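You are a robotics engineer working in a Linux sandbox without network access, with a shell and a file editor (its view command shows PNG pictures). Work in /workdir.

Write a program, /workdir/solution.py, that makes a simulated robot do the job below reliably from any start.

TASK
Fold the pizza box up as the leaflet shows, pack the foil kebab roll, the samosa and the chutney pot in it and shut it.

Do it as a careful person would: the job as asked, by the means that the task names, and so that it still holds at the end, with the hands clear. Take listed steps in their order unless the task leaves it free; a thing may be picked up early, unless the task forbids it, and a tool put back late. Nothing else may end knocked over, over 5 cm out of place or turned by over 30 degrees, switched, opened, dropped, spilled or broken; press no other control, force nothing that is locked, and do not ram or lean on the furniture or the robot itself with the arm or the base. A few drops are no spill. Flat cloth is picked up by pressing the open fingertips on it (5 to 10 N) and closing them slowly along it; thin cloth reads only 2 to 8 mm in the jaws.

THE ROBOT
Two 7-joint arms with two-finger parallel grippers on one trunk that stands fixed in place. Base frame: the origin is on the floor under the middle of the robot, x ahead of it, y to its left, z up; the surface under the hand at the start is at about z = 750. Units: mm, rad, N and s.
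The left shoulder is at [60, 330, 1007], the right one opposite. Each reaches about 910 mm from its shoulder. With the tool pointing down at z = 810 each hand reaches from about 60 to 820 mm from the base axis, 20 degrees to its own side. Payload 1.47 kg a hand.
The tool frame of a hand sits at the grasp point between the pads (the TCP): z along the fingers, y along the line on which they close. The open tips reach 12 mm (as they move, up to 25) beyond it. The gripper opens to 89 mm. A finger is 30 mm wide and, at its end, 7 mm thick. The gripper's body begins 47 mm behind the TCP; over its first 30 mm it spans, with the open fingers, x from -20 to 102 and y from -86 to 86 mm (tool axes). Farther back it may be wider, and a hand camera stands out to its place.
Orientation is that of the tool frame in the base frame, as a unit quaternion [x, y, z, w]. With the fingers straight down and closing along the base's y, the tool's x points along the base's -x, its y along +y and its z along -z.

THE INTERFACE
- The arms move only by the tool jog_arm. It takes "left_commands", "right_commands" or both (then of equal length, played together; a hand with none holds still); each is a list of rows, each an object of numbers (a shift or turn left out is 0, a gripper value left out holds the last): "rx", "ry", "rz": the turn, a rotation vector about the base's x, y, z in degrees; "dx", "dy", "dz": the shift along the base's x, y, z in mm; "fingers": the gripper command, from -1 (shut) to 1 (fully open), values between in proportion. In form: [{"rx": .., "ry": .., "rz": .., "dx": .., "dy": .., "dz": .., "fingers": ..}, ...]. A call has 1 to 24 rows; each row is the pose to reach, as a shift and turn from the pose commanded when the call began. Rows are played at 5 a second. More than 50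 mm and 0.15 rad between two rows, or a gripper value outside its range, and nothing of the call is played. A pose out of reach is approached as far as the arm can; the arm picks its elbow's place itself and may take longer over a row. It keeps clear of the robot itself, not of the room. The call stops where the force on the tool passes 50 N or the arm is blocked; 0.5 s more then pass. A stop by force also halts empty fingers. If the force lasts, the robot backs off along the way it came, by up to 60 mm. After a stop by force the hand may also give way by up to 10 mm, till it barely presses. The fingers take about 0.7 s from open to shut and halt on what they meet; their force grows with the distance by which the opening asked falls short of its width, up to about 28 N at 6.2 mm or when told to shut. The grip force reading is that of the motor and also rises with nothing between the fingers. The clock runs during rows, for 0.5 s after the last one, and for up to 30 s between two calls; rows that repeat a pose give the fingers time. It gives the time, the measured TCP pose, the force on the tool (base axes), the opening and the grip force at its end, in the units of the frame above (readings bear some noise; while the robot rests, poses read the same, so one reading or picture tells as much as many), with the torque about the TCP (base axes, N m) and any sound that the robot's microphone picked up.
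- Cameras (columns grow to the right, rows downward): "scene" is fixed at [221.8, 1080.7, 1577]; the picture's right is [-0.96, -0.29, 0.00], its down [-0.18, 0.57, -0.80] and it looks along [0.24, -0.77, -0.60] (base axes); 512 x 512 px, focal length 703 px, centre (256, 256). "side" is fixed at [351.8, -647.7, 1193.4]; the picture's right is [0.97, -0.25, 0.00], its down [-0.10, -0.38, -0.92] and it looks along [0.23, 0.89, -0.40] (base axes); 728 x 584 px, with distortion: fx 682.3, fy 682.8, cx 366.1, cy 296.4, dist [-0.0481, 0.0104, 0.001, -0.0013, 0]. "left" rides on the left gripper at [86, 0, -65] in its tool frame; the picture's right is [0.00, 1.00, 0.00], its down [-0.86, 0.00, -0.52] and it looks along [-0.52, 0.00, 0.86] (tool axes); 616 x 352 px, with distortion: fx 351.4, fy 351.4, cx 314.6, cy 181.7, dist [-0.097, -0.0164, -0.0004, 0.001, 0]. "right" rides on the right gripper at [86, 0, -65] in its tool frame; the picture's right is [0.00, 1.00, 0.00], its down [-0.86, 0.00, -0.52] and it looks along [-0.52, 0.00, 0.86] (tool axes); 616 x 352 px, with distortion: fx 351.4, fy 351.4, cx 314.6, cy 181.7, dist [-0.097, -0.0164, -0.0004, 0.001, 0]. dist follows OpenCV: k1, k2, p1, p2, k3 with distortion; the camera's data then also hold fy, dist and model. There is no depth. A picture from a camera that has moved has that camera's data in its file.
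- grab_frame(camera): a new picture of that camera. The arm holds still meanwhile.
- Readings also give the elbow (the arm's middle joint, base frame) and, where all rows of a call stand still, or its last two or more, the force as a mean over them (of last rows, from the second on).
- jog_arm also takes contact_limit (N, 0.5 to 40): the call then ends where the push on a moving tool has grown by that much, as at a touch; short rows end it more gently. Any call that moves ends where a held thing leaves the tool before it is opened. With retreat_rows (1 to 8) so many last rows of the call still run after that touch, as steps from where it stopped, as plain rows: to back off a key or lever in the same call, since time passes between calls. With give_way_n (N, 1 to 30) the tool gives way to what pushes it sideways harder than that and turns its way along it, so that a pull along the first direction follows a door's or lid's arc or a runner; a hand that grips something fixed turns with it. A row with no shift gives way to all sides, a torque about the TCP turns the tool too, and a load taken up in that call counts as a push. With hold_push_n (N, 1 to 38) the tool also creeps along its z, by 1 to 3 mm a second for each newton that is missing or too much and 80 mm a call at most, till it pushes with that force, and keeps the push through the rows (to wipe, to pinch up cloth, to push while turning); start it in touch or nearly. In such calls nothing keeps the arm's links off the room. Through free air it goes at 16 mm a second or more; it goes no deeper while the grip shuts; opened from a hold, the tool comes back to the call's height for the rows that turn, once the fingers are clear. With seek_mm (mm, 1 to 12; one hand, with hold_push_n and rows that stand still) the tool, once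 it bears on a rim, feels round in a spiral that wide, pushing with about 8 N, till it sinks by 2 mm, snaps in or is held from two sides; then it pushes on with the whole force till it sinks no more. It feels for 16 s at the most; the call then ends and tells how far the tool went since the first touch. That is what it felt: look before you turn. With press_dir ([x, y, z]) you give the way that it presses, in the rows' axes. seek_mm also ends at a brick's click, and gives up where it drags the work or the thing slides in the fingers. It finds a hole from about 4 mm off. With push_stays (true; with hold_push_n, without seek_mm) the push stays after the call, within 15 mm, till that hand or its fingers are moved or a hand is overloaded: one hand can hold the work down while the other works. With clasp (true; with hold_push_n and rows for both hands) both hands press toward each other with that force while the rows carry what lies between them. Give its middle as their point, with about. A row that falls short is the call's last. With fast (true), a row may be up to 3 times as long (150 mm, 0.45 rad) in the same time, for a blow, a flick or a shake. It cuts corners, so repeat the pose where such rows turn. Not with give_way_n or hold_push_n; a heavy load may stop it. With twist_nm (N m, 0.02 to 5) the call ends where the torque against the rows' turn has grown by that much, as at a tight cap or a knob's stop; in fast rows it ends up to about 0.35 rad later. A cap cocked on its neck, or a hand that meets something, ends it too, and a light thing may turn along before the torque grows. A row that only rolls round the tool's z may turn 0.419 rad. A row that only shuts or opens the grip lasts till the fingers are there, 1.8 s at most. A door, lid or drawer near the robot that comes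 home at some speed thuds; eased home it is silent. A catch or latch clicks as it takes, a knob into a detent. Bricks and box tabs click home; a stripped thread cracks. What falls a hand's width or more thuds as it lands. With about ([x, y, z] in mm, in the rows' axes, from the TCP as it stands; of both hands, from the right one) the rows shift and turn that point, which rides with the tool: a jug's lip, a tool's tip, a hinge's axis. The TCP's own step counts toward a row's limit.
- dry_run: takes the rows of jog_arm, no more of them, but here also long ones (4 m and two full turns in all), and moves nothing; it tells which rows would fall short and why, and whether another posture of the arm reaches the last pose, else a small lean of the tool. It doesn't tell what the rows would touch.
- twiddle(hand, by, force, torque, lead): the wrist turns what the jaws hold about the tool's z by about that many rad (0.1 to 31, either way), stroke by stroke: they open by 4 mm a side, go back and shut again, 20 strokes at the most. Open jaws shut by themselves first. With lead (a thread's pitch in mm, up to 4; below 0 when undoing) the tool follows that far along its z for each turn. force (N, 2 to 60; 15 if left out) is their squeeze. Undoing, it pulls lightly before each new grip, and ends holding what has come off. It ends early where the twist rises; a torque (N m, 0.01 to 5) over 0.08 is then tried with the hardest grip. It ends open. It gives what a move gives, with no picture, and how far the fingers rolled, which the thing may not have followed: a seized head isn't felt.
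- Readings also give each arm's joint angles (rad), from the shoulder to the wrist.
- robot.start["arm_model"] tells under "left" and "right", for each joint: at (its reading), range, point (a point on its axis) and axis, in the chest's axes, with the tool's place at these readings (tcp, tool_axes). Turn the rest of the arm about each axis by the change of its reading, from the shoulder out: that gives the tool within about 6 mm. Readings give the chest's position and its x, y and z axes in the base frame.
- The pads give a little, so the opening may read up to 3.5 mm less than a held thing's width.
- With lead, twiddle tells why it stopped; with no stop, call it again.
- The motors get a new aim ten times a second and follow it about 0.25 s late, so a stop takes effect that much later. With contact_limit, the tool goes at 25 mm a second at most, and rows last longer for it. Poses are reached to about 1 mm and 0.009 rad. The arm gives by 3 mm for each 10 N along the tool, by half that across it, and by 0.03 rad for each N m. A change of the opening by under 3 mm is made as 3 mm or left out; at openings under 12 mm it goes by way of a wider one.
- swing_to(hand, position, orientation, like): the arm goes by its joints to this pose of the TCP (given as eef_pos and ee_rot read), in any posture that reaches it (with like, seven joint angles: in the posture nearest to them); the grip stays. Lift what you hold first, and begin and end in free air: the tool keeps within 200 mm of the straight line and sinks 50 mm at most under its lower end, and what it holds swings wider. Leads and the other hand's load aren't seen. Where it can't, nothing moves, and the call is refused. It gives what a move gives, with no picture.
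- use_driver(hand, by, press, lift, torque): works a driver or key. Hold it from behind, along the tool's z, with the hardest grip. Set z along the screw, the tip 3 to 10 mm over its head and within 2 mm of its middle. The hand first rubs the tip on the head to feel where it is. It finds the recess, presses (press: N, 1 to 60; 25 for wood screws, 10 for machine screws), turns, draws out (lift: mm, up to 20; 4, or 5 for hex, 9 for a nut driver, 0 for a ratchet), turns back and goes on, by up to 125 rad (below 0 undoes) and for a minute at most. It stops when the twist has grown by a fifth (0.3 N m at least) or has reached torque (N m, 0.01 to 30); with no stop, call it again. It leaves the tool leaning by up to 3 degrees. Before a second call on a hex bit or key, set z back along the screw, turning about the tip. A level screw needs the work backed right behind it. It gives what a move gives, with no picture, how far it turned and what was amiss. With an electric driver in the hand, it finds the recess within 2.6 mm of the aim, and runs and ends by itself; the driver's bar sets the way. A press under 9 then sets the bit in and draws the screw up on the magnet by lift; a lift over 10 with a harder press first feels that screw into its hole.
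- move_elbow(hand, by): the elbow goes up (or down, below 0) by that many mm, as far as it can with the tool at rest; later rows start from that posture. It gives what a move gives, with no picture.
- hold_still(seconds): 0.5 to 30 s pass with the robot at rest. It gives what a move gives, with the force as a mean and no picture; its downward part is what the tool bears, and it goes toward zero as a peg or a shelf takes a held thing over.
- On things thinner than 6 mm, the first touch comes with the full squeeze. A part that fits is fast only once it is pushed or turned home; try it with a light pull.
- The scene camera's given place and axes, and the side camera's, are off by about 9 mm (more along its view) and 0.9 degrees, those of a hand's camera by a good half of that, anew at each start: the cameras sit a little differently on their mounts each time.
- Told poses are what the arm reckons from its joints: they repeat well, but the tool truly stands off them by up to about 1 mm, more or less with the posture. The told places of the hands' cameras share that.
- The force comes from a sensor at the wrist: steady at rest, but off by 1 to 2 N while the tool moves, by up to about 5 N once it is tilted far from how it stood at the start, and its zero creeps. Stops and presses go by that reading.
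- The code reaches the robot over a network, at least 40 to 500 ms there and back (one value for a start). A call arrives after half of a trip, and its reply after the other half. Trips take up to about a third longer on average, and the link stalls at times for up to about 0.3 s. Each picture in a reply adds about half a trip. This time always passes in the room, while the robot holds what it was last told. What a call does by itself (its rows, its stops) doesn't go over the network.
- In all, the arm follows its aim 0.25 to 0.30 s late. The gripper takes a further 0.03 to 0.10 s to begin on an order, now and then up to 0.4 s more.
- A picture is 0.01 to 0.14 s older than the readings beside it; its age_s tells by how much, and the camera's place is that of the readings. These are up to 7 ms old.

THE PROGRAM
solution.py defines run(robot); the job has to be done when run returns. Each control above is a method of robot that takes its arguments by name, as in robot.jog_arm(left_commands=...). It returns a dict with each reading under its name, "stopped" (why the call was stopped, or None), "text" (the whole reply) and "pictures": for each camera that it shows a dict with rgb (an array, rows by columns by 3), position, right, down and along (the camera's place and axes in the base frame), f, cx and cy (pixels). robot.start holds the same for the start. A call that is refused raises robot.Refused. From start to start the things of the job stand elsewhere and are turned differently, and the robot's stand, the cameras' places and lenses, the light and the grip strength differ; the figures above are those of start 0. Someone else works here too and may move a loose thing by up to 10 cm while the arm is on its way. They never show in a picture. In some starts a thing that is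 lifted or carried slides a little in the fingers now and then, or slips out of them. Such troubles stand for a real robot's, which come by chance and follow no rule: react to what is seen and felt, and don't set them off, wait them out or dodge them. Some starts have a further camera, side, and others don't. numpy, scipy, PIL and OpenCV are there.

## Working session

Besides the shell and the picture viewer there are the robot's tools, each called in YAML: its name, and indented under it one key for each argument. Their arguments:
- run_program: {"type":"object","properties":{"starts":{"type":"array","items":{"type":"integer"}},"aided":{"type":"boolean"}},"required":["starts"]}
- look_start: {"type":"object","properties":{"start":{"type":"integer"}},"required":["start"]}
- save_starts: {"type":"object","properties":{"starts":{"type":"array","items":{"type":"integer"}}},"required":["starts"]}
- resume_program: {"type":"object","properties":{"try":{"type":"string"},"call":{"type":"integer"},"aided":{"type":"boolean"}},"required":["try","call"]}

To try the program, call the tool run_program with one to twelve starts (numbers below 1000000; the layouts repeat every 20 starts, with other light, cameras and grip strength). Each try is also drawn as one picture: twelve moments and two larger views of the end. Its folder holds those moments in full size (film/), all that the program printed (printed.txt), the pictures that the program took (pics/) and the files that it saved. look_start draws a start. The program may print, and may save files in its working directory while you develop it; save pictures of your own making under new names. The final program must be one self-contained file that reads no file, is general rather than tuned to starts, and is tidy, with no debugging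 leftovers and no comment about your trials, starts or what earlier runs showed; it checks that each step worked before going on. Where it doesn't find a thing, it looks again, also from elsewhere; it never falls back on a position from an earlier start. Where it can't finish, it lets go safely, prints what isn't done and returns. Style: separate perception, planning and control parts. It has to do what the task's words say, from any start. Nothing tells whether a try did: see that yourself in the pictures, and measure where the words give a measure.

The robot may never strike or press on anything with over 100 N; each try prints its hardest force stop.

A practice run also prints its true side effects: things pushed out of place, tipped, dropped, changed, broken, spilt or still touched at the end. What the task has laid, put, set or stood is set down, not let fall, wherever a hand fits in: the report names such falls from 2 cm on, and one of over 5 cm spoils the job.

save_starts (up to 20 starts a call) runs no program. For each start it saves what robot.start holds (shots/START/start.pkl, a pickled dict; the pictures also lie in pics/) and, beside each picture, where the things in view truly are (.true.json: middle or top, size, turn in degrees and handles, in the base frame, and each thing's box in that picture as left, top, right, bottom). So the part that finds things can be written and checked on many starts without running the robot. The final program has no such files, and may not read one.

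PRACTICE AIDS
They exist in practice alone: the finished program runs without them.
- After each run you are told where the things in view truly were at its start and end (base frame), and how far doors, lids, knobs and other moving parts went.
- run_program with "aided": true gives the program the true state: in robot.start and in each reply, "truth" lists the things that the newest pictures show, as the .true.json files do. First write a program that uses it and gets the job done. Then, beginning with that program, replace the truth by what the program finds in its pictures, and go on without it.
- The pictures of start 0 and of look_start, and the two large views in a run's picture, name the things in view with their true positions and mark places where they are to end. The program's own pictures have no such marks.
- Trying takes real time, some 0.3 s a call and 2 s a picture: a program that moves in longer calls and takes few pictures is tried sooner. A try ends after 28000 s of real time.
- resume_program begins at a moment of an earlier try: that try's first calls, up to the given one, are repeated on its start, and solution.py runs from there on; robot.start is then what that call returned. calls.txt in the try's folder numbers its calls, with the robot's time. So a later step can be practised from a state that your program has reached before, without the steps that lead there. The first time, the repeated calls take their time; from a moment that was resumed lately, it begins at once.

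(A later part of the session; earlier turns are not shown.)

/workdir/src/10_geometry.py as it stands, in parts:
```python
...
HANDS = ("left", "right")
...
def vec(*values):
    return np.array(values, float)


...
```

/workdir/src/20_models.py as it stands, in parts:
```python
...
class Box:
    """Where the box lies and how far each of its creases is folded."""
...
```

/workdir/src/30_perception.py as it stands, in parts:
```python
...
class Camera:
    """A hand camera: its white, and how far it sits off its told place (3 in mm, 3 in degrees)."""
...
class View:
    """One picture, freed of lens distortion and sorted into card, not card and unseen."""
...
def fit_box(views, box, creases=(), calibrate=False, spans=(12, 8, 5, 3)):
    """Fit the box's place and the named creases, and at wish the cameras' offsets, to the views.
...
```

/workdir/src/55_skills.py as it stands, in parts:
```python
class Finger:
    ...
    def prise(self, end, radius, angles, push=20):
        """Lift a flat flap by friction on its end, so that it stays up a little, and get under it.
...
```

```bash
    w.cameras = {h: Camera(*c) for h, c in s['cams'].items()}; w.box = Box(*s['box']); w.loose = s['loose']
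    w.foods = {n: Food(K[n], *f) for n, f in s['foods'].items()}; job.packed = [K[n] for n in s['packed']]; job.rig.aim = s['aim']
    t = w.table = Table.__new__(Table); t.chart = Chart((150, -600), (950, 800), 2.5); t.edge = s['table'][0]; DEV['calls'] = s['calls']
    t.to_clutter, t.to_things = (np.float32(ndimage.distance_transform_edt(m == 0) * 2.5) for m in s['table'][1:])
_attempt = Job.attempt
def attempt(self, title, step):
    DEV['step'] = title; DEV.setdefault('states', {})[title] = pickle.dumps(state(self))
    log('STEP', title, 'call', DEV['calls'], 'cpu', round(time.process_time()))
    def logged():
        try: step()
        except Setback as e:
            log('SETBACK', e, 'line', [f.lineno for f in traceback.extract_tb(e.__traceback__)], [f.name for f in traceback.extract_tb(e.__traceback__)]); raise
    ok = _attempt(self, title, logged); log('DONE' if ok else 'FAILED', title, tstate()); return ok
Job.attempt = attempt
def run(robot):
    s = OPT.get('state') and pickle.loads(zlib.decompress(base64.b64decode(OPT['state'])))
    if s: robot.start.update(s['arm'])
    DEV['arm'] = {k: robot.start[k] for k in ('arm_model', 'chest position')}
    job = Job(robot); Job.TRIES = OPT.get('tries', Job.TRIES); steps = job.steps()
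    if s: restore(job, s)
    job.steps = lambda: [steps[i] for i in OPT.get('steps', range(len(steps)))]
    if OPT.get('nosettle'): job.settle_box = lambda stage: None
    try: job.carry_out()
    finally: pickle.dump(dict(shots=DEV['shots'], states=DEV.get('states'), cams=state(job)['cams']), open('dev.pkl', 'wb'))
E
cat > build.py <<'E'
"""build.py final | build.py [key=value ...]  (steps=range(..), tries=, true_food=1, resume=RUN:stepindex)"""
import glob,sys,pickle,zlib,base64
src=''.join(open(f).read() for f in sorted(glob.glob('/workdir/src/*.py')))
if sys.argv[1:]!=['final']:
    opt={}
    for a in sys.argv[1:]:
        k,v=a.split('=',1)
        if k=='resume':
            r,i=v.split(':'); st=pickle.load(open(glob.glob(f'/workdir/runs/{r}*/dev.pkl')[0],'rb'))['states']
            t=[k for k in st if i in k][0]; opt['state']=base64.b64encode(zlib.compress(st[t])).decode(); print(t,'call',pickle.loads(st[t])['calls'])
        else:
            opt[k]=eval(v); opt[k]=list(opt[k]) if isinstance(opt[k],range) else opt[k]
    src+=f'\nOPT = {opt!r}\n'+open('/workdir/dev_tail.py').read()
compile(src,'solution.py','exec'); open('/workdir/solution.py','w').write(src); print(src.count('\n'),'lines')
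E
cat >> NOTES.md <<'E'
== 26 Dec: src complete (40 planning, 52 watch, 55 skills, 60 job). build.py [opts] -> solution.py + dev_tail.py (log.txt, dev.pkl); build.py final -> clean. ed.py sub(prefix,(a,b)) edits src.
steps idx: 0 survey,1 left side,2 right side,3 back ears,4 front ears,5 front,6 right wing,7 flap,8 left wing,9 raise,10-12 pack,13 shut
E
sed -i 's/Box(yaw=0)),True,(16/Box(yaw=0)),(),True,(16/' t3.py; python3 t4.py; python3 build.py 'steps=range(5)' tries=1 true_food=1; python3 -m pyflakes solution.py 2>&1 | head
```

```text
1 | tray room(460,230,0) c=0.3 via(-8,66,-5) | lid room(468,6,8) c=0.3 via(0,0,0) | shut room(468,6,8) c=0.1 stay | 1.2
2 | tray room(458,248,0) c=0.1 via(-19,85,-1) | lid room(474,120,12) c=0.3 via(0,0,0) | shut room(474,120,12) c=0.6 stay | 1.2
5 | tray room(453,190,0) c=3.7 via(-79,0,-32) | lid room(461,78,8) c=0.3 via(0,0,0) | shut room(461,134,8) c=0.9 via(0,0,0) | 1.2
7 | tray room(458,274,0) c=0.0 via(-94,189,-18) | lid room(458,130,0) c=0.1 via(0,0,0) | shut room(466,186,0) c=0.5 via(0,0,0) | 1.2
9 | tray room(458,250,0) c=0.8 via(-23,30,-16) | lid room(458,154,0) c=0.4 via(0,0,0) | shut room(466,234,8) c=1.1 via(0,0,0) | 1.1
18 | tray room(458,226,0) c=0.7 via(-74,160,-23) | lid room(458,154,0) c=0.4 via(0,0,0) | shut room(466,234,8) c=1.1 via(0,0,0) | 1.2
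11 | tray room(458,252,0) c=0.2 via(0,0,0) | lid room(482,20,20) c=0.8 via(0,0,0) | shut room(482,20,20) c=0.9 stay | 1.2
14 | tray room(460,292,0) c=0.1 via(-28,226,-19) | lid room(468,132,4) c=0.3 via(0,0,0) | shut room(468,172,8) c=0.1 via(0,0,0) | 1.2
1816 lines
python3.13: No module named pyflakes
```

run_program:
  starts: [0,1,5,8,14,18]
  aided: true

```text
start 0: the program ran to its end; ended at 350 s after 161 calls; force stops 0; side effects: none; picture: runs/053_start0/film.png
truly, at the start (base frame, mm): pizza box middle [503.0, 51.0, 751.0], turned 15.0 degrees; foil kebab roll middle [725.0, 146.0, 764.0], turned -95.0 degrees; pizza box inside top [503.0, 52.0, 753.0], turned 15.0 degrees; samosa middle [682.0, 258.0, 764.0], turned 103.0 degrees; chutney pot middle [718.0, -86.0, 764.0], turned -30.0 degrees; toothpick holder middle [429.0, -161.0, 764.0], turned -46.0 degrees; holder cap middle [405.0, -184.0, 764.0], turned -49.0 degrees; pizza box left front ear middle [421.0, -98.0, 751.0], turned to -0.0 degrees (shut 90.0, open 0.0); pizza box inner wall middle [551.0, -126.0, 751.0], turned to -0.0 degrees (shut 90.0, open 0.0); pizza box wall top middle [543.0, -97.0, 751.0], turned to -0.0 degrees (shut 90.0, open 0.0); pizza box front wall middle [535.0, -68.0, 751.0], turned to -0.0 degrees (shut 90.0, open 0.0); curry plate middle [446.0, -317.0, 764.0], turned -50.0 degrees; peach saucer middle [595.0, -195.0, 761.0], turned -90.0 degrees; jug lid middle [632.0, -402.0, 970.0], turned 28.0 degrees; pizza box left side middle [389.0, 20.0, 751.0], turned to 0.0 degrees (shut 90.0, open 0.0); pizza box left lid wing middle [336.0, 259.0, 751.0], turned to 0.0 degrees (shut 90.0, open 0.0)
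truly, at the end (base frame, mm): pizza box middle [462.0, 138.0, 751.0], turned 6.0 degrees; foil kebab roll middle [725.0, 146.0, 764.0], turned -95.0 degrees; pizza box inside top [462.0, 140.0, 753.0], turned 6.0 degrees; samosa middle [682.0, 258.0, 764.0], turned 103.0 degrees; chutney pot middle [718.0, -86.0, 764.0], turned -30.0 degrees; pizza box left back ear middle [388.0, 225.0, 781.0], turned to 88.4 degrees (shut 90.0, open 0.0); pizza box left lid wing middle [331.0, 371.0, 752.0], turned to 0.1 degrees (shut 90.0, open 0.0); holder cap middle [405.0, -184.0, 764.0], turned -49.0 degrees; jug lid middle [632.0, -402.0, 970.0], turned 28.0 degrees; curry plate middle [446.0, -317.0, 764.0], turned -50.0 degrees; toothpick holder middle [429.0, -161.0, 764.0], turned -46.0 degrees; pizza box lid middle [439.0, 378.0, 752.0], turned to -0.0 degrees (shut 90.0, open 0.0); pizza box back wall middle [450.0, 261.0, 752.0], turned to 0.0 degrees (shut 90.0, open 0.0); pizza box left side middle [369.0, 129.0, 778.0], turned to 84.2 degrees (shut 90.0, open 0.0); pizza box right back ear middle [517.0, 236.0, 780.0], turned to 91.9 degrees (shut 90.0, open 0.0); pizza box lid flap middle [427.0, 491.0, 751.0], turned to 0.0 degrees (shut 90.0, open 0.0)
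truly, parts that move: pizza box left front ear turns from 90 (shut) to 0 (open) degrees: -0 at the start, -76.1 to 152.9 on the way, 87.1 at the end; pizza box inner wall turns from 90 (shut) to 0 (open) degrees: -0 at the start, -0 to -0 on the way, -0 at the end; pizza box wall top turns from 90 (shut) to 0 (open) degrees: -0 at the start, -0 to -0 on the way, -0 at the end; pizza box front wall turns from 90 (shut) to 0 (open) degrees: -0 at the start, -0 to 0.9 on the way, 0 at the end; pizza box left side turns from 90 (shut) to 0 (open) degrees: 0 at the start, 0 to 160.3 on the way, 84.2 at the end; pizza box left lid wing turns from 90 (shut) to 0 (open) degrees: 0 at the start, 0 to 0.1 on the way, 0.1 at the end; pizza box left back ear turns from 90 (shut) to 0 (open) degrees: 0 at the start, -76 to 155.4 on the way, 88.4 at the end; pizza box lid turns from 90 (shut) to 0 (open) degrees: 0 at the start, -0.1 to 0 on the way, -0 at the end
The box is packed and shut.

start 1: the program ran to its end; ended at 247 s after 126 calls; force stops 0; side effects: none; picture: runs/053_start1/film.png
truly, at the start (base frame, mm): pizza box middle [376.0, 47.0, 751.0], turned 10.0 degrees; foil kebab roll middle [610.0, -5.0, 764.0], turned -96.0 degrees; pizza box inside top [376.0, 48.0, 753.0], turned 10.0 degrees; samosa middle [550.0, 303.0, 764.0], turned 11.0 degrees; chutney pot middle [626.0, -111.0, 764.0], turned -73.0 degrees; pizza box right lid wing middle [438.0, 307.0, 751.0], turned to 0.0 degrees (shut 90.0, open 0.0); pizza box right back ear middle [470.0, 189.0, 751.0], turned to 0.0 degrees (shut 90.0, open 0.0); pizza box wall top middle [403.0, -104.0, 751.0], turned to -0.0 degrees (shut 90.0, open 0.0); pizza box front wall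 middle [398.0, -74.0, 751.0], turned to -0.0 degrees (shut 90.0, open 0.0); pizza box inner wall middle [409.0, -133.0, 751.0], turned to -0.0 degrees (shut 90.0, open 0.0); pizza box lid middle [332.0, 284.0, 751.0], turned to 0.0 degrees (shut 90.0, open 0.0); pizza box right front ear middle [514.0, -53.0, 751.0], turned to -0.0 degrees (shut 90.0, open 0.0); tumbler middle [580.0, 445.0, 796.0], turned -90.0 degrees; pizza box back wall middle [354.0, 168.0, 751.0], turned to 0.0 degrees (shut 90.0, open 0.0); pizza box right side middle [492.0, 68.0, 751.0], turned to 0.0 degrees (shut 90.0, open 0.0); peach saucer middle [495.0, -245.0, 761.0], turned -90.0 degrees
truly, at the end (base frame, mm): pizza box middle [357.0, 240.0, 751.0], turned 2.0 degrees; foil kebab roll middle [610.0, -5.0, 764.0], turned -96.0 degrees; pizza box inside top [357.0, 242.0, 753.0], turned 2.0 degrees; samosa middle [550.0, 303.0, 764.0], turned 11.0 degrees; chutney pot middle [626.0, -111.0, 764.0], turned -73.0 degrees; jug lid middle [532.0, -452.0, 970.0], turned 28.0 degrees; pizza box right back ear middle [420.0, 336.0, 781.0], turned to 88.9 degrees (shut 90.0, open 0.0); pizza box left back ear middle [243.0, 352.0, 778.0], turned to -41.4 degrees (shut 90.0, open 0.0); holder cap middle [304.0, -234.0, 764.0], turned -49.0 degrees; toothpick holder middle [329.0, -211.0, 764.0], turned -46.0 degrees; pizza box left side middle [266.0, 238.0, 778.0], turned to 89.6 degrees (shut 90.0, open 0.0); pizza box back wall middle [354.0, 363.0, 752.0], turned to 0.0 degrees (shut 90.0, open 0.0); curry plate middle [346.0, -367.0, 764.0], turned -50.0 degrees; pizza box right side middle [452.0, 243.0, 778.0], turned to 82.8 degrees (shut 90.0, open 0.0); water jug middle [510.0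, -464.0, 859.0], turned 28.0 degrees; peach saucer middle [495.0, -245.0, 761.0], turned -90.0 degrees
truly, parts that move: pizza box right lid wing turns from 90 (shut) to 0 (open) degrees: 0 at the start, 0 to 0.1 on the way, 0.1 at the end; pizza box right back ear turns from 90 (shut) to 0 (open) degrees: 0 at the start, -76.4 to 154.9 on the way, 88.9 at the end; pizza box wall top turns from 90 (shut) to 0 (open) degrees: -0 at the start, -0 to -0 on the way, -0 at the end; pizza box front wall turns from 90 (shut) to 0 (open) degrees: -0 at the start, -0 to 0.2 on the way, 0.2 at the end; pizza box inner wall turns from 90 (shut) to 0 (open) degrees: -0 at the start, -0 to -0 on the way, -0 at the end; pizza box lid turns from 90 (shut) to 0 (open) degrees: 0 at the start, -0.1 to 0 on the way, -0 at the end; pizza box right front ear turns from 90 (shut) to 0 (open) degrees: -0 at the start, -76.5 to 0.2 on the way, -40.5 at the end; pizza box back wall turns from 90 (shut) to 0 (open) degrees: 0 at the start, 0 to 0.1 on the way, 0 at the end
Setback in the step 'fold the back ears in': the left hand fell short of its aim
Not done: fold the back ears in; fold the front ears in

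start 5: the program ran to its end; ended at 77 s after 36 calls; force stops 1, the hardest at 50 N; side effects: none; picture: runs/053_start5/film.png
truly, at the start (base frame, mm): pizza box middle [582.0, 154.0, 751.0], turned 32.0 degrees; foil kebab roll middle [801.0, 7.0, 764.0], turned -83.0 degrees; pizza box inside top [581.0, 155.0, 753.0], turned 32.0 degrees; samosa middle [788.0, 146.0, 764.0], turned 152.0 degrees; chutney pot middle [665.0, -122.0, 764.0], turned -65.0 degrees; jug lid middle [682.0, -452.0, 970.0], turned 28.0 degrees; peach saucer middle [645.0, -245.0, 761.0], turned -90.0 degrees; toothpick holder middle [479.0, -211.0, 764.0], turned -46.0 degrees; holder cap middle [454.0, -234.0, 764.0], turned -49.0 degrees; water jug middle [660.0, -464.0, 859.0], turned 28.0 degrees; curry plate middle [496.0, -367.0, 764.0], turned -50.0 degrees; pizza box left back ear middle [416.0, 194.0, 751.0], turned to 0.0 degrees (shut 90.0, open 0.0); pizza box left lid wing middle [359.0, 303.0, 751.0], turned to 0.0 degrees (shut 90.0, open 0.0); pizza box back wall middle [516.0, 258.0, 751.0], turned to 0.0 degrees (shut 90.0, open 0.0); pizza box left side middle [482.0, 91.0, 751.0], turned to 0.0 degrees (shut 90.0, open 0.0); pizza box lid middle [452.0, 358.0, 751.0], turned to 0.0 degrees (shut 90.0, open 0.0)
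truly, at the end (base frame, mm): pizza box middle [583.0, 156.0, 751.0], turned 33.0 degrees; foil kebab roll middle [801.0, 7.0, 764.0], turned -83.0 degrees; pizza box inside top [582.0, 157.0, 753.0], turned 33.0 degrees; samosa middle [788.0, 146.0, 764.0], turned 152.0 degrees; chutney pot middle [665.0, -122.0, 764.0], turned -65.0 degrees; pizza box left lid wing middle [360.0, 304.0, 752.0], turned to -0.0 degrees (shut 90.0, open 0.0); holder cap middle [454.0, -234.0, 764.0], turned -49.0 degrees; pizza box lid middle [453.0, 359.0, 752.0], turned to -0.0 degrees (shut 90.0, open 0.0); toothpick holder middle [479.0, -211.0, 764.0], turned -46.0 degrees; pizza box lid flap middle [392.0, 455.0, 751.0], turned to -0.0 degrees (shut 90.0, open 0.0); pizza box left back ear middle [418.0, 195.0, 752.0], turned to 0.1 degrees (shut 90.0, open 0.0); curry plate middle [496.0, -367.0, 764.0], turned -50.0 degrees; pizza box back wall middle [517.0, 260.0, 752.0], turned to 0.0 degrees (shut 90.0, open 0.0); pizza box right lid wing middle [542.0, 420.0, 752.0], turned to 0.0 degrees (shut 90.0, open 0.0); jug lid middle [682.0, -452.0, 970.0], turned 28.0 degrees; pizza box left side middle [483.0, 92.0, 752.0], turned to 0.1 degrees (shut 90.0, open 0.0)
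truly, parts that move: pizza box left back ear turns from 90 (shut) to 0 (open) degrees: 0 at the start, 0 to 0.1 on the way, 0.1 at the end; pizza box left lid wing turns from 90 (shut) to 0 (open) degrees: 0 at the start, 0 to 0 on the way, -0 at the end; pizza box back wall turns from 90 (shut) to 0 (open) degrees: 0 at the start, 0 to 0.1 on the way, 0 at the end; pizza box left side turns from 90 (shut) to 0 (open) degrees: 0 at the start, 0 to 7.6 on the way, 0.1 at the end; pizza box lid turns from 90 (shut) to 0 (open) degrees: 0 at the start, 0 to 0 on the way, -0 at the end; pizza box left front ear turns from 90 (shut) to 0 (open) degrees: -0 at the start, -0 to -0 on the way, 0 at the end; pizza box inner wall turns from 90 (shut) to 0 (open) degrees: -0 at the start, -0 to -0 on the way, -0 at the end; pizza box lid flap turns from 90 (shut) to 0 (open) degrees: 0 at the start, 0 to 0 on the way, -0 at the end
Setback in the step 'fold the left side up': stopped in row 5 (left hand): the force on the tool passed its limit at 50 N (the readings are from after the stop); the commanded pose is now the measured one
Not done: fold the left side up; fold the right side up; fold the back ears in; fold the front ears in

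start 8: the program ran to its end; ended at 317 s after 161 calls; force stops 0; side effects: none; picture: runs/053_start8/film.png
truly, at the start (base frame, mm): pizza box middle [491.0, -8.0, 751.0], turned -5.0 degrees; foil kebab roll middle [718.0, 53.0, 764.0], turned -102.0 degrees; pizza box inside top [492.0, -6.0, 753.0], turned -5.0 degrees; samosa middle [730.0, 182.0, 764.0], turned -40.0 degrees; chutney pot middle [715.0, -194.0, 764.0], turned 100.0 degrees; toothpick holder middle [429.0, -261.0, 764.0], turned -46.0 degrees; pizza box wall top middle [478.0, -161.0, 751.0], turned to -0.0 degrees (shut 90.0, open 0.0); pizza box inner wall middle [476.0, -190.0, 751.0], turned to -0.0 degrees (shut 90.0, open 0.0); pizza box front wall middle [481.0, -131.0, 751.0], turned to -0.0 degrees (shut 90.0, open 0.0); pizza box left lid wing middle [405.0, 245.0, 751.0], turned to 0.0 degrees (shut 90.0, open 0.0); holder cap middle [404.0, -284.0, 764.0], turned -49.0 degrees; pizza box left front ear middle [363.0, -120.0, 751.0], turned to -0.0 degrees (shut 90.0, open 0.0); pizza box left back ear middle [384.0, 124.0, 751.0], turned to 0.0 degrees (shut 90.0, open 0.0); pizza box lid middle [512.0, 232.0, 751.0], turned to 0.0 degrees (shut 90.0, open 0.0); pizza box back wall middle [502.0, 115.0, 751.0], turned to 0.0 degrees (shut 90.0, open 0.0); pizza box right front ear middle [599.0, -140.0, 751.0], turned to -0.0 degrees (shut 90.0, open 0.0)
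truly, at the end (base frame, mm): pizza box middle [453.0, 143.0, 751.0], turned 2.0 degrees; foil kebab roll middle [718.0, 53.0, 764.0], turned -102.0 degrees; pizza box inside top [453.0, 145.0, 753.0], turned 2.0 degrees; samosa middle [730.0, 182.0, 764.0], turned -40.0 degrees; chutney pot middle [715.0, -194.0, 764.0], turned 100.0 degrees; pizza box left back ear middle [385.0, 236.0, 781.0], turned to 87.4 degrees (shut 90.0, open 0.0); holder cap middle [404.0, -284.0, 764.0], turned -49.0 degrees; toothpick holder middle [429.0, -261.0, 764.0], turned -46.0 degrees; pizza box left lid wing middle [339.0, 385.0, 752.0], turned to 0.1 degrees (shut 90.0, open 0.0); pizza box lid middle [447.0, 384.0, 752.0], turned to -0.0 degrees (shut 90.0, open 0.0); pizza box back wall middle [450.0, 266.0, 752.0], turned to 0.0 degrees (shut 90.0, open 0.0); pizza box left side middle [359.0, 141.0, 778.0], turned to 83.8 degrees (shut 90.0, open 0.0); pizza box right back ear middle [516.0, 238.0, 781.0], turned to 90.1 degrees (shut 90.0, open 0.0); curry plate middle [446.0, -417.0, 764.0], turned -50.0 degrees; pizza box lid flap middle [444.0, 498.0, 752.0], turned to 0.0 degrees (shut 90.0, open 0.0); jug lid middle [632.0, -502.0, 970.0], turned 28.0 degrees
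truly, parts that move: pizza box wall top turns from 90 (shut) to 0 (open) degrees: -0 at the start, -0 to -0 on the way, -0 at the end; pizza box inner wall turns from 90 (shut) to 0 (open) degrees: -0 at the start, -0 to -0 on the way, -0 at the end; pizza box front wall turns from 90 (shut) to 0 (open) degrees: -0 at the start, -0 to 0.9 on the way, 0.1 at the end; pizza box left lid wing turns from 90 (shut) to 0 (open) degrees: 0 at the start, 0 to 0.1 on the way, 0.1 at the end; pizza box left front ear turns from 90 (shut) to 0 (open) degrees: -0 at the start, -77.7 to 152.3 on the way, 85.7 at the end; pizza box left back ear turns from 90 (shut) to 0 (open) degrees: 0 at the start, -77.7 to 154.8 on the way, 87.4 at the end; pizza box lid turns from 90 (shut) to 0 (open) degrees: 0 at the start, -0.1 to 0 on the way, -0 at the end; pizza box back wall turns from 90 (shut) to 0 (open) degrees: 0 at the start, 0 to 0.1 on the way, 0 at the end
The box is packed and shut.

start 14: the program ran to its end; ended at 337 s after 163 calls; force stops 0; side effects: none; picture: runs/053_start14/film.png
truly, at the start (base frame, mm): pizza box middle [439.0, -134.0, 751.0], turned 19.0 degrees; foil kebab roll middle [678.0, -57.0, 764.0], turned -90.0 degrees; pizza box inside top [438.0, -133.0, 753.0], turned 19.0 degrees; samosa middle [635.0, 132.0, 764.0], turned 44.0 degrees; chutney pot middle [671.0, -293.0, 764.0], turned 99.0 degrees; pizza box right back ear middle [511.0, 20.0, 751.0], turned to 0.0 degrees (shut 90.0, open 0.0); pizza box right lid wing middle [461.0, 132.0, 751.0], turned to 0.0 degrees (shut 90.0, open 0.0); pizza box back wall middle [399.0, -18.0, 751.0], turned to -0.0 degrees (shut 90.0, open 0.0); pizza box lid middle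 [360.0, 94.0, 751.0], turned to 0.0 degrees (shut 90.0, open 0.0); pizza box right side middle [551.0, -96.0, 751.0], turned to -0.0 degrees (shut 90.0, open 0.0); pizza box lid flap middle [323.0, 201.0, 751.0], turned to 0.0 degrees (shut 90.0, open 0.0); pizza box left lid wing middle [257.0, 62.0, 751.0], turned to 0.0 degrees (shut 90.0, open 0.0); pizza box left back ear middle [287.0, -57.0, 751.0], turned to 0.0 degrees (shut 90.0, open 0.0); pizza box left front ear middle [367.0, -288.0, 751.0], turned to -0.0 degrees (shut 90.0, open 0.0); toothpick holder middle [379.0, -361.0, 764.0], turned -46.0 degrees; pizza box front wall middle [479.0, -251.0, 751.0], turned to -0.0 degrees (shut 90.0, open 0.0)
truly, at the end (base frame, mm): pizza box middle [408.0, 56.0, 751.0], turned 1.0 degrees; foil kebab roll middle [678.0, -57.0, 764.0], turned -90.0 degrees; pizza box inside top [408.0, 58.0, 753.0], turned 1.0 degrees; samosa middle [635.0, 132.0, 764.0], turned 44.0 degrees; chutney pot middle [671.0, -293.0, 764.0], turned 99.0 degrees; toothpick holder middle [379.0, -361.0, 764.0], turned -46.0 degrees; pizza box left lid wing middle [296.0, 299.0, 752.0], turned to 0.1 degrees (shut 90.0, open 0.0); holder cap middle [354.0, -384.0, 764.0], turned -49.0 degrees; pizza box lid middle [404.0, 298.0, 752.0], turned to -0.0 degrees (shut 90.0, open 0.0); pizza box lid flap middle [402.0, 411.0, 751.0], turned to 0.0 degrees (shut 90.0, open 0.0); pizza box left back ear middle [340.0, 150.0, 781.0], turned to 86.6 degrees (shut 90.0, open 0.0); pizza box inner wall middle [411.0, -126.0, 752.0], turned to -0.0 degrees (shut 90.0, open 0.0); pizza box back wall middle [406.0, 180.0, 752.0], turned to 0.0 degrees (shut 90.0, open 0.0); pizza box right lid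 wing middle [511.0, 303.0, 752.0], turned to 0.2 degrees (shut 90.0, open 0.0); pizza box right back ear middle [471.0, 151.0, 781.0], turned to 89.5 degrees (shut 90.0, open 0.0); pizza box left front ear middle [344.0, -40.0, 781.0], turned to 86.9 degrees (shut 90.0, open 0.0)
truly, parts that move: pizza box right back ear turns from 90 (shut) to 0 (open) degrees: 0 at the start, -75.2 to 157.2 on the way, 89.5 at the end; pizza box right lid wing turns from 90 (shut) to 0 (open) degrees: 0 at the start, 0 to 0.2 on the way, 0.2 at the end; pizza box back wall turns from 90 (shut) to 0 (open) degrees: -0 at the start, -0 to 0.1 on the way, 0 at the end; pizza box lid turns from 90 (shut) to 0 (open) degrees: 0 at the start, -0.1 to 0 on the way, -0 at the end; pizza box right side turns from 90 (shut) to 0 (open) degrees: -0 at the start, -0 to 160.1 on the way, 84.7 at the end; pizza box lid flap turns from 90 (shut) to 0 (open) degrees: 0 at the start, 0 to 0 on the way, 0 at the end; pizza box left lid wing turns from 90 (shut) to 0 (open) degrees: 0 at the start, 0 to 0.1 on the way, 0.1 at the end; pizza box left back ear turns from 90 (shut) to 0 (open) degrees: 0 at the start, -72.9 to 153.1 on the way, 86.6 at the end
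The box is packed and shut.

start 18: the program ran to its end; ended at 318 s after 162 calls; force stops 0; side effects: none; picture: runs/053_start18/film.png
truly, at the start (base frame, mm): pizza box middle [582.0, -84.0, 751.0], turned 23.0 degrees; foil kebab roll middle [781.0, -116.0, 764.0], turned 100.0 degrees; pizza box inside top [582.0, -82.0, 753.0], turned 23.0 degrees; samosa middle [757.0, 78.0, 764.0], turned -158.0 degrees; chutney pot middle [788.0, -232.0, 764.0], turned -94.0 degrees; pizza box left lid wing middle [389.0, 101.0, 751.0], turned to 0.0 degrees (shut 90.0, open 0.0); toothpick holder middle [479.0, -311.0, 764.0], turned -46.0 degrees; holder cap middle [454.0, -334.0, 764.0], turned -49.0 degrees; pizza box left side middle [473.0, -129.0, 751.0], turned to 0.0 degrees (shut 90.0, open 0.0); pizza box left front ear middle [521.0, -242.0, 751.0], turned to -0.0 degrees (shut 90.0, open 0.0); pizza box lid middle [489.0, 139.0, 751.0], turned to 0.0 degrees (shut 90.0, open 0.0); pizza box lid flap middle [446.0, 244.0, 751.0], turned to 0.0 degrees (shut 90.0, open 0.0); pizza box left back ear middle [426.0, -16.0, 751.0], turned to 0.0 degrees (shut 90.0, open 0.0); pizza box back wall middle [535.0, 30.0, 751.0], turned to -0.0 degrees (shut 90.0, open 0.0); pizza box right lid wing middle [588.0, 184.0, 751.0], turned to 0.0 degrees (shut 90.0, open 0.0); pizza box front wall middle [630.0, -197.0, 751.0], turned to -0.0 degrees (shut 90.0, open 0.0)
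truly, at the end (base frame, mm): pizza box middle [506.0, 80.0, 751.0], turned 2.0 degrees; foil kebab roll middle [781.0, -116.0, 764.0], turned 100.0 degrees; pizza box inside top [506.0, 82.0, 753.0], turned 2.0 degrees; samosa middle [757.0, 78.0, 764.0], turned -158.0 degrees; chutney pot middle [788.0, -232.0, 764.0], turned -94.0 degrees; pizza box left lid wing middle [391.0, 322.0, 752.0], turned to 0.1 degrees (shut 90.0, open 0.0); holder cap middle [454.0, -334.0, 764.0], turned -49.0 degrees; toothpick holder middle [479.0, -311.0, 764.0], turned -46.0 degrees; pizza box left back ear middle [437.0, 172.0, 781.0], turned to 88.5 degrees (shut 90.0, open 0.0); pizza box lid middle [499.0, 321.0, 752.0], turned to -0.0 degrees (shut 90.0, open 0.0); pizza box lid flap middle [495.0, 435.0, 751.0], turned to 0.0 degrees (shut 90.0, open 0.0); pizza box back wall middle [502.0, 203.0, 752.0], turned to 0.0 degrees (shut 90.0, open 0.0); pizza box left side middle [411.0, 77.0, 778.0], turned to 83.1 degrees (shut 90.0, open 0.0); pizza box left front ear middle [443.0, -17.0, 781.0], turned to 85.8 degrees (shut 90.0, open 0.0); curry plate middle [496.0, -467.0, 764.0], turned -50.0 degrees; pizza box inner wall middle [511.0, -102.0, 752.0], turned to -0.0 degrees (shut 90.0, open 0.0)
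truly, parts that move: pizza box left lid wing turns from 90 (shut) to 0 (open) degrees: 0 at the start, 0 to 0.1 on the way, 0.1 at the end; pizza box left side turns from 90 (shut) to 0 (open) degrees: 0 at the start, 0 to 160.5 on the way, 83.1 at the end; pizza box left front ear turns from 90 (shut) to 0 (open) degrees: -0 at the start, -76.7 to 151.8 on the way, 85.8 at the end; pizza box lid turns from 90 (shut) to 0 (open) degrees: 0 at the start, -0.1 to 0 on the way, -0 at the end; pizza box lid flap turns from 90 (shut) to 0 (open) degrees: 0 at the start, 0 to 0 on the way, 0 at the end; pizza box left back ear turns from 90 (shut) to 0 (open) degrees: 0 at the start, -76.7 to 157.3 on the way, 88.5 at the end; pizza box back wall turns from 90 (shut) to 0 (open) degrees: -0 at the start, -0 to 0.1 on the way, 0 at the end; pizza box right lid wing turns from 90 (shut) to 0 (open) degrees: 0 at the start, 0 to 0.2 on the way, 0.2 at the end
The box is packed and shut.
```

```bash
cd /workdir
grep -h -E "^(FIT|DONE|FOOD)" runs/053_start0/log.txt | cut -c1-170 | awk 'NR<=4 || NR%2==0'; echo; tail -22 runs/053_start5/log.txt | head -14 | cut -c1-200; echo; grep -B4 -A1 SETBACK runs/053_start1/log.txt | cut -c1-330; grep -h -E "^FIT" runs/053_start*/log.txt | awk '{q=substr($3,3); if(q<0.8|| $5>1.3||$5<-1.3||$6>1.3||$6<-1.3) print}' | cut -c1-150 | head -20;  grep -h FOOD runs/053_start*/log.txt | grep foil
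```

```text
FIT 7 q=0.92 err -0.3 -1.3 0.0
FOOD 7 foil kebab roll s=0.59 [726.5 146.5] 86 ([725.0, 146.0, 764.0], -95.0, 0)
FOOD 7 samosa s=0.81 [686.5 259. ] 105 ([682.0, 258.0, 764.0], 103.0, 0)
FOOD 7 chutney pot s=0.82 [719.  -88.5] 0 ([718.0, -86.0, 764.0], -30.0, 0)
FIT 8 q=0.75 err 0.7 -1.0 0.1
FIT 10 q=0.84 err 0.5 -0.1 0.2 ls=90/93.6 lfe=-38/-40.8 lbe=-37/-40.8
DONE fold the left side up [[504.0, 51.0, 751.0] 15.0 ls=94 lfe=-41 lbe=-41]
FIT 12 q=0.97 err 0.1 0.1 0.2 ls=90/89.7 lfe=-39/-40.8 lbe=-37/-40.7
FIT 14 q=0.88 err -0.7 -2.2 0.0 ls=90/89.7 lfe=-39/-40.8 lbe=-37/-40.7
FIT 15 q=0.93 err -0.6 -1.8 0.3 ls=90/89.6 lfe=-39/-40.7 lbe=-37/-40.7 rs=90/93.8 rfe=-39/-40.9 rbe=-38/-40.8
FIT 16 q=0.83 err -1.1 -0.3 0.1 ls=90/89.6 lfe=-39/-40.7 lbe=-41/-40.7 rs=93/93.8 rfe=-39/-40.9 rbe=-41/-40.8
FIT 18 q=0.83 err 0.6 -1.0 -0.4 ls=89/89.6 lfe=-39/-40.7 lbe=-42/-40.6 rs=94/82.8 rfe=-39/-40.6 rbe=86/92.0
FIT 19 q=0.79 err 2.2 -0.8 -0.4 ls=90/89.6 lfe=-39/-40.7 lbe=-42/-40.6 rs=85/82.8 rfe=-39/-40.6 rbe=86/92.0
FIT 20 q=0.84 err -0.6 -0.9 -0.7 ls=91/83.1 lfe=-39/-40.6 lbe=86/88.4 rs=81/82.8 rfe=-39/-40.6 rbe=86/92.0
FIT 21 q=0.97 err -1.5 -2.8 -0.2 ls=84/83.1 lfe=-41/-40.6 lbe=86/88.4 rs=82/82.8 rfe=-42/-40.6 rbe=86/92.0
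FIT 23 q=0.96 err -1.2 -1.9 -0.4 ls=83/83.1 lfe=-43/-40.6 lbe=86/88.4 rs=85/85.8 rfe=86/84.1 rbe=86/91.9
FIT 24 q=1.00 err -0.5 -1.2 -0.0 ls=84/83.1 lfe=-42/-40.6 lbe=86/88.4 rs=84/85.8 rfe=86/84.1 rbe=86/91.9
FIT 25 q=0.99 err 0.2 -0.8 -0.3 ls=84/84.2 lfe=86/87.1 lbe=86/88.4 rs=85/85.8 rfe=86/84.0 rbe=86/91.9

  # 17 34.6 swin r [ 329.6 -270.5 1079.5] F[0.  0.  0.1] g0.0/22.5 [[582.0, 154.0, 751.0] 32.0 ]
  # 18 39.9 swin r [445.   61.3 944. ] F[-0.1 -0.2  0.1] g0.0/22.5 [[582.0, 154.0, 751.0] 32.0 ]
  # 19 42.3 swin l [598.3 164.9 948.1] F[-0.3  0.1  0.1] g0.0/22.5 [[582.0, 154.0, 751.0] 32.0 ]
FIT 8 q=1.00 err -2.0 -0.7 0.1
  # 21 44.1 jog_ l [596.7 165.4 874.8] F[ 0.1 -0.2  0.2] g0.0/22.7 [[582.0, 154.0, 751.0] 32.0 ]
  # 22 48.4 jog_ l [596.1 166.1 784.4] F[ 0.1 -0.2 -0.1] g0.0/22.7 [[582.0, 154.0, 751.0] 32.0 ]
  # 23 51.1 jog_ l [594.2 165.9 781.6] F[ 6.  -1.4 29.1] g0.0/21.8 [[582.0, 154.0, 751.0] 32.0 ]
FIT 9 q=1.00 err -1.9 -0.8 0.1
  # 25 52.9 jog_ r [441.9  61.  870.4] F[0.3 0.4 0.1] g0.0/23.2 [[582.0, 154.0, 751.0] 32.0 ]
  # 26 57.2 jog_ r [442.3  60.6 780.6] F[ 0.  -0.1 -0.2] g0.0/22.7 [[581.0, 154.0, 751.0] 32.0 ]
  # 27 58.8 jog_ r [442.5  60.6 774.2] F[0.5 0.2 1.7] g0.0/22.7 [[581.0, 154.0, 751.0] 32.0 ]
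  # 28 59.9 jog_ r [442.5  60.6 774.2] F[ 0.2 -0.5  3.9] g0.0/23.7 [[581.0, 154.0, 751.0] 32.0 ]
  # 29 61.2 jog_ r [448.4  65.7 774.2] F[-2.8 -2.2  6.1] g0.0/22.7 [[581.0, 154.0, 751.0] 32.0 ]
  # 30 62.5 jog_ r [448.9  66.3 774.1] F[-14.8 -13.5  15. ] g0.0/21.9 [[581.0, 154.0, 751.0] 32.0 ]

  # 118 229.0 jog_ l [246.3 362.9 943.7] F[-0.2  0.  -0.4] g0.0/20.0 [[357.0, 240.0, 751.0] 2.0 ls=90 rs=83 lfe=-42 rfe=-40 lbe=-41 rbe=89]
FIT 19 q=0.85 err 1.0 1.0 -0.4 ls=89/89.6 lfe=-41/-41.5 lbe=-42/-41.4 rs=84/82.8 rfe=-37/-40.5 rbe=86/88.9
  # 120 230.9 jog_ l [217.3 322.1 886.2] F[0.2 0.3 0.1] g0.0/19.7 [[357.0, 240.0, 751.0] 2.0 ls=90 rs=83 lfe=-42 rfe=-40 lbe=-41 rbe=89]
  # 121 235.5 jog_ l [218.9 321.8 810.6] F[-0.1  0.9  0. ] g0.0/20.5 [[357.0, 240.0, 751.0] 2.0 ls=90 rs=83 lfe=-42 rfe=-40 lbe=-41 rbe=89] left hand out of reach, approached as far as the arm can: row 7 (row 7: joint 2, 4 at its end (1 is at the shoulder); short by 14.0 mm and 0.0 rad)
SETBACK the left hand fell short of its aim line [1802, 1577, 1051, 1044, 1041, 1009] ['logged', 'fold_ears', 'lower', 'move', 'move_both', 'play']
FAILED fold the back ears in [[357.0, 240.0, 751.0] 2.0 ls=90 rs=83 lfe=-42 rfe=-40 lbe=-41 rbe=89]
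FIT 8 q=0.75 err 0.7 -1.0 0.1
FIT 9 q=0.75 err 0.8 -1.1 0.1
FIT 13 q=0.89 err -0.8 -2.3 -0.0 ls=90/89.7 lfe=-39/-40.8 lbe=-37/-40.7
FIT 14 q=0.88 err -0.7 -2.2 0.0 ls=90/89.7 lfe=-39/-40.8 lbe=-37/-40.7
FIT 15 q=0.93 err -0.5 -1.7 0.3 ls=90/89.6 lfe=-39/-40.7 lbe=-37/-40.7 rs=90/93.8 rfe=-38/-40.9 rbe=-37/-40.8
FIT 15 q=0.93 err -0.6 -1.8 0.3 ls=90/89.6 lfe=-39/-40.7 lbe=-37/-40.7 rs=90/93.8 rfe=-39/-40.9 rbe=-38/-40.8
FIT 19 q=0.79 err 2.2 -0.8 -0.4 ls=90/89.6 lfe=-39/-40.7 lbe=-42/-40.6 rs=85/82.8 rfe=-39/-40.6 rbe=86/92.0
FIT 21 q=0.97 err -1.5 -2.8 -0.2 ls=84/83.1 lfe=-41/-40.6 lbe=86/88.4 rs=82/82.8 rfe=-42/-40.6 rbe=86/92.0
FIT 22 q=0.96 err -0.6 -2.8 -0.5 ls=83/83.1 lfe=-42/-40.6 lbe=86/88.4 rs=83/82.8 rfe=-42/-40.6 rbe=86/92.0
FIT 23 q=0.96 err -1.2 -1.9 -0.4 ls=83/83.1 lfe=-43/-40.6 lbe=86/88.4 rs=85/85.8 rfe=86/84.1 rbe=86/91.9
FIT 23 q=0.96 err -1.1 -1.9 -0.4 ls=83/83.1 lfe=-43/-40.6 lbe=86/88.4 rs=85/85.8 rfe=86/84.1 rbe=86/91.9
FIT 8 q=0.96 err 1.9 0.5 0.4
FIT 9 q=0.97 err 1.5 0.7 0.4
FIT 10 q=0.97 err 1.6 0.4 -0.3 ls=89/93.3 lfe=-38/-41.6 lbe=-38/-41.5
FIT 10 q=0.97 err 1.6 0.5 -0.2 ls=88/93.3 lfe=-38/-41.6 lbe=-39/-41.5
FIT 11 q=0.99 err 0.4 2.0 -0.3 ls=89/93.3 lfe=-38/-41.6 lbe=-41/-41.5
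FIT 12 q=1.00 err 1.8 3.4 -0.6 ls=88/89.6 lfe=-38/-41.5 lbe=-44/-41.5
FIT 18 q=0.83 err 2.8 -0.3 -0.0 ls=87/89.6 lfe=-41/-41.5 lbe=-44/-41.4 rs=94/82.8 rfe=-37/-40.5 rbe=86/88.9
FIT 18 q=0.85 err 3.0 -0.2 0.0 ls=87/89.6 lfe=-41/-41.5 lbe=-44/-41.4 rs=94/82.8 rfe=-37/-40.5 rbe=86/88.9
FIT 13 q=0.85 err -0.3 -2.1 0.0 ls=90/89.8 lfe=-38/-38.5 lbe=-36/-38.5
FOOD 7 foil kebab roll s=0.59 [726.5 146.5] 86 ([725.0, 146.0, 764.0], -95.0, 0)
FOOD 7 foil kebab roll s=0.55 [611.5  -3.5] 86 ([610.0, -5.0, 764.0], -96.0, 0)
FOOD 7 foil kebab roll s=0.51 [ 371.5 -421. ] 8 ([678.0, -57.0, 764.0], -90.0, 0)
FOOD 7 foil kebab roll s=0.64 [364. 519.] 71 ([781.0, -116.0, 764.0], 100.0, 0)
FOOD 7 foil kebab roll s=0.51 [799.   4.] 98 ([801.0, 7.0, 764.0], -83.0, 0)
FOOD 7 foil kebab roll s=0.64 [719.   51.5] 79 ([718.0, 53.0, 764.0], -102.0, 0)
```

```bash
cd /workdir && cat >> dev_load.py <<'E'
def load(run):
    D=pickle.load(open(glob.glob(f'/workdir/runs/{run}/dev.pkl')[0],'rb'))
    for s in D['shots']: s['shot'][1]['rgb']=cv2.imdecode(s['shot'][1]['rgb'],1)
    cams={h:Camera(*c) for h,c in D['cams'].items()}
    return D['shots'],cams
def mkview(s,cams): h,p,g,a=s['shot']; return View(p,cams[h],g,a)
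E
cat > t5.py <<'E'
from dev_load import *
import sys
for run in ('053_start0','053_start1','053_start8','053_start14','053_start18'):
    S,cams=load(run); V=[mkview(s,cams) for s in S]; t=S[7]['truth']['pizza box']; b0=Box(*t['centre'][:2],t['yaw'])
    for name,idx in (('survey',range(8)),('+R hover',range(9))):
        b,q=fit_box([V[i] for i in idx],b0,(),True,(16,12,8,5,3,3)); E={h:[] for h in HANDS}
        for s,v in list(zip(S,V))[8:]:
            f,q=fit_box([v],Box(*s['box']),s['loose']); t=s['truth']['pizza box']; E[s['shot'][0]].append(vec(f.x,f.y)-t['centre'][:2])
        print(run,name,*[(h,cams[h].offset,'rms',np.sqrt(np.mean(np.square(E[h]),0))) for h in HANDS])
E
python3 t5.py | sed 's/array//g'; for r in 0 1 8 14 18; do grep -A14 -E "^FIT (9|14) " runs/053_start$r/log.txt | grep -E "jog_" | awk '{print}' | sed -n '3,8p;17,22p' | sed -E 's/ +# [0-9]+ [0-9.]+ jog_ //; s/g0.0[^ ]* .*//' | tr '\n' ' ' | tr -s ' '; echo; done
```

```text
053_start0 survey ('left', ([ 0.69,  3.73,  4.66, -0.02,  0.7 , -0.19]), 'rms', ([0.91, 1.3 ])) ('right', ([-5.11,  1.99,  8.83,  0.26,  0.12,  0.02]), 'rms', ([0.83, 1.7 ]))
053_start0 +R hover ('left', ([ 0.74,  3.57,  4.71, -0.04,  0.7 , -0.2 ]), 'rms', ([0.91, 1.28])) ('right', ([-5.2 ,  0.07,  9.7 ,  0.04,  0.12,  0.02]), 'rms', ([0.53, 2.26]))
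053_start1 survey ('left', ([ 2.7 , -1.57,  1.12, -0.39,  0.22, -0.36]), 'rms', ([1.18, 1.49])) ('right', ([-3.12,  2.24, -3.67, -0.42, -0.33,  0.03]), 'rms', ([1.61, 0.67]))
053_start1 +R hover ('left', ([ 3.75, -0.97,  1.47, -0.33,  0.14, -0.34]), 'rms', ([1.37, 1.62])) ('right', ([-2.64, -1.39, -2.52, -0.83, -0.38,  0.05]), 'rms', ([0.22, 0.93]))
053_start8 survey ('left', ([ 8.08,  3.34,  1.1 , -0.6 ,  0.28, -0.52]), 'rms', ([1.34, 1.35])) ('right', ([ 1.57, -2.3 , -9.7 ,  0.43,  0.08, -0.01]), 'rms', ([0.71, 1.2 ]))
053_start8 +R hover ('left', ([ 8.1 ,  3.2 ,  1.16, -0.62,  0.28, -0.55]), 'rms', ([1.32, 1.35])) ('right', ([ 1.05, -3.56, -9.4 ,  0.29,  0.11, -0.03]), 'rms', ([0.45, 1.46]))
053_start14 survey ('left', ([2.04, 3.07, 5.29, 0.7 , 0.07, 0.05]), 'rms', ([0.73, 1.5 ])) ('right', ([-2.19, -5.36, -0.55, -0.17,  0.16, -0.36]), 'rms', ([1.07, 0.54]))
053_start14 +R hover ('left', ([2.65, 3.11, 5.57, 0.7 , 0.03, 0.05]), 'rms', ([0.88, 1.47])) ('right', ([-2.6 , -7.55, -0.04, -0.41,  0.2 , -0.34]), 'rms', ([1.09, 1.19]))
053_start18 survey ('left', ([ 0.83,  4.39,  0.25, -0.5 , -0.02, -0.04]), 'rms', ([1.31, 1.21])) ('right', ([ 5.26, -2.11,  0.75, -0.15, -0.25, -0.22]), 'rms', ([1.28, 1.55]))
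053_start18 +R hover ('left', ([ 0.96,  4.31,  0.36, -0.5 , -0.03, -0.04]), 'rms', ([1.31, 1.2 ])) ('right', ([ 4.98, -2.82,  0.98, -0.24, -0.23, -0.2 ]), 'rms', ([1.23, 1.79]))
r [345.2 1.7 774.5] F[-0.5 -0.3 2.6] r [351.7 3.2 774.4] F[-4.7 -2. 4.5] r [352. 3.3 774.5] F[-17.1 -7. 14.2] r [352.7 3.4 782.6] F[-13. -0.6 -1.5] r [356. 4.5 793.1] F[-18.1 -5.2 0.8] r [363.5 6.3 807. ] F[-20.2 -7.6 9.8] l [628.3 155. 774.2] F[-0.2 -0.1 3. ] l [622.7 155.4 774.8] F[ 6.8 -0.7 0.8] l [622.2 155.3 775.4] F[15.4 -0.6 0.7] l [620.9 155.4 785. ] F[19. -0.6 -0.5] l [617.7 155.4 795.3] F[17.7 1.4 1.7] l [613.1 155.3 804.4] F[17.3 1.4 5.3] 
r [214.7 12.7 773.2] F[-0.2 -0.3 0. ] r [214.5 12.8 772.3] F[0.1 0. 0.1] r [220. 14.3 771.3] F[-7.2 -1.8 3.1] r [219.9 14.5 770.6] F[-16.3 -3.6 7.8] r [222.4 14.1 779.6] F[-15.3 -0.6 -0.1] r [226.5 15. 792.1] F[-18.8 -4.1 2. ] l [526.1 249.3 774.2] F[-0.2 0.3 2. ] l [519.2 249.8 774.3] F[4.6 0.8 0.8] l [518.7 249.9 774.8] F[13.3 0. 0.7] l [518.2 250.2 774.7] F[17.7 0.6 0.9] l [516.7 250.1 784.9] F[19. 0.7 -0.9] l [514. 250.3 794.4] F[18.6 0.7 1.4] 
r [326.8 -0.4 773. ] F[ 0. -0.1 -0.3] r [332.2 -0.3 773.5] F[-7.2 0.5 1.7] r [332.5 0.2 771.8] F[-16.1 -1.1 8. ] r [333.5 -0.3 780.9] F[-15.8 3.8 -1.3] r [337.5 -0.7 792.7] F[-19.6 0.5 2. ] r [344.5 -1.1 805.4] F[-19.1 -1.2 8.1] l [619.7 148.2 774.4] F[-0.9 0.4 2.7] l [614.7 148.1 774.8] F[ 8. -1. 0.1] l [614.2 148.2 775.7] F[15.7 -2. -0.1] l [613. 148.4 784.6] F[18. -1.6 -0.8] l [609.7 148.5 795.9] F[18. -0.2 1.6] l [604.7 148.6 805.1] F[17.6 -0.7 5.6] 
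r [ 284.1 -192.1 774. ] F[-1.4 -0.5 3. ] r [ 289.8 -190.6 774.3] F[-7.8 -3.5 8.2] r [ 290.2 -190.5 774.5] F[-19.8 -4.7 15.7] r [ 291.4 -190.2 785.1] F[-10.6 -3.3 -2.6] r [ 294. -189.4 792. ] F[-18.6 -5.9 0.3] r [ 300.2 -187.5 804.7] F[-21.2 -7.2 8.3] l [573.6 62.8 774.2] F[0.1 0.1 0.9] l [573.6 62.8 774.2] F[0. 0.5 3.2] l [567.2 63.2 773.8] F[ 4.3 -0.7 1.9] l [566.5 63.3 774.5] F[13.9 -2.4 0.3] l [566.4 63.4 774.3] F[15.9 -1.5 1.4] l [565.1 63.6 784.2] F[18.7 -1.8 -0.6] 
r [ 430.8 -152.9 774.3] F[-0.3 -0.1 2.5] r [ 437.3 -150.3 774.2] F[-5.1 -1.3 5.5] r [ 437.7 -150.3 774.4] F[-18.6 -6. 16.3] r [ 438.4 -149.6 783.4] F[-12.1 -5.2 -1.5] r [ 441.7 -148.1 793.4] F[-17.1 -7.9 2.2] r [ 448.8 -145.2 806.5] F[-20. -6.7 9.4] l [670.9 86.4 774.3] F[-0.5 0. 2.1] l [666.9 87.1 776.2] F[11.5 -3.9 -1.1] l [666.6 87.2 775.8] F[15. -3.4 -0.3] l [666.5 87.4 775.1] F[17. -1.8 0. ] l [665. 87.6 784.3] F[18.9 -0.9 -0.6] l [661.4 87.4 795.7] F[19. 0.4 1.8] 
```

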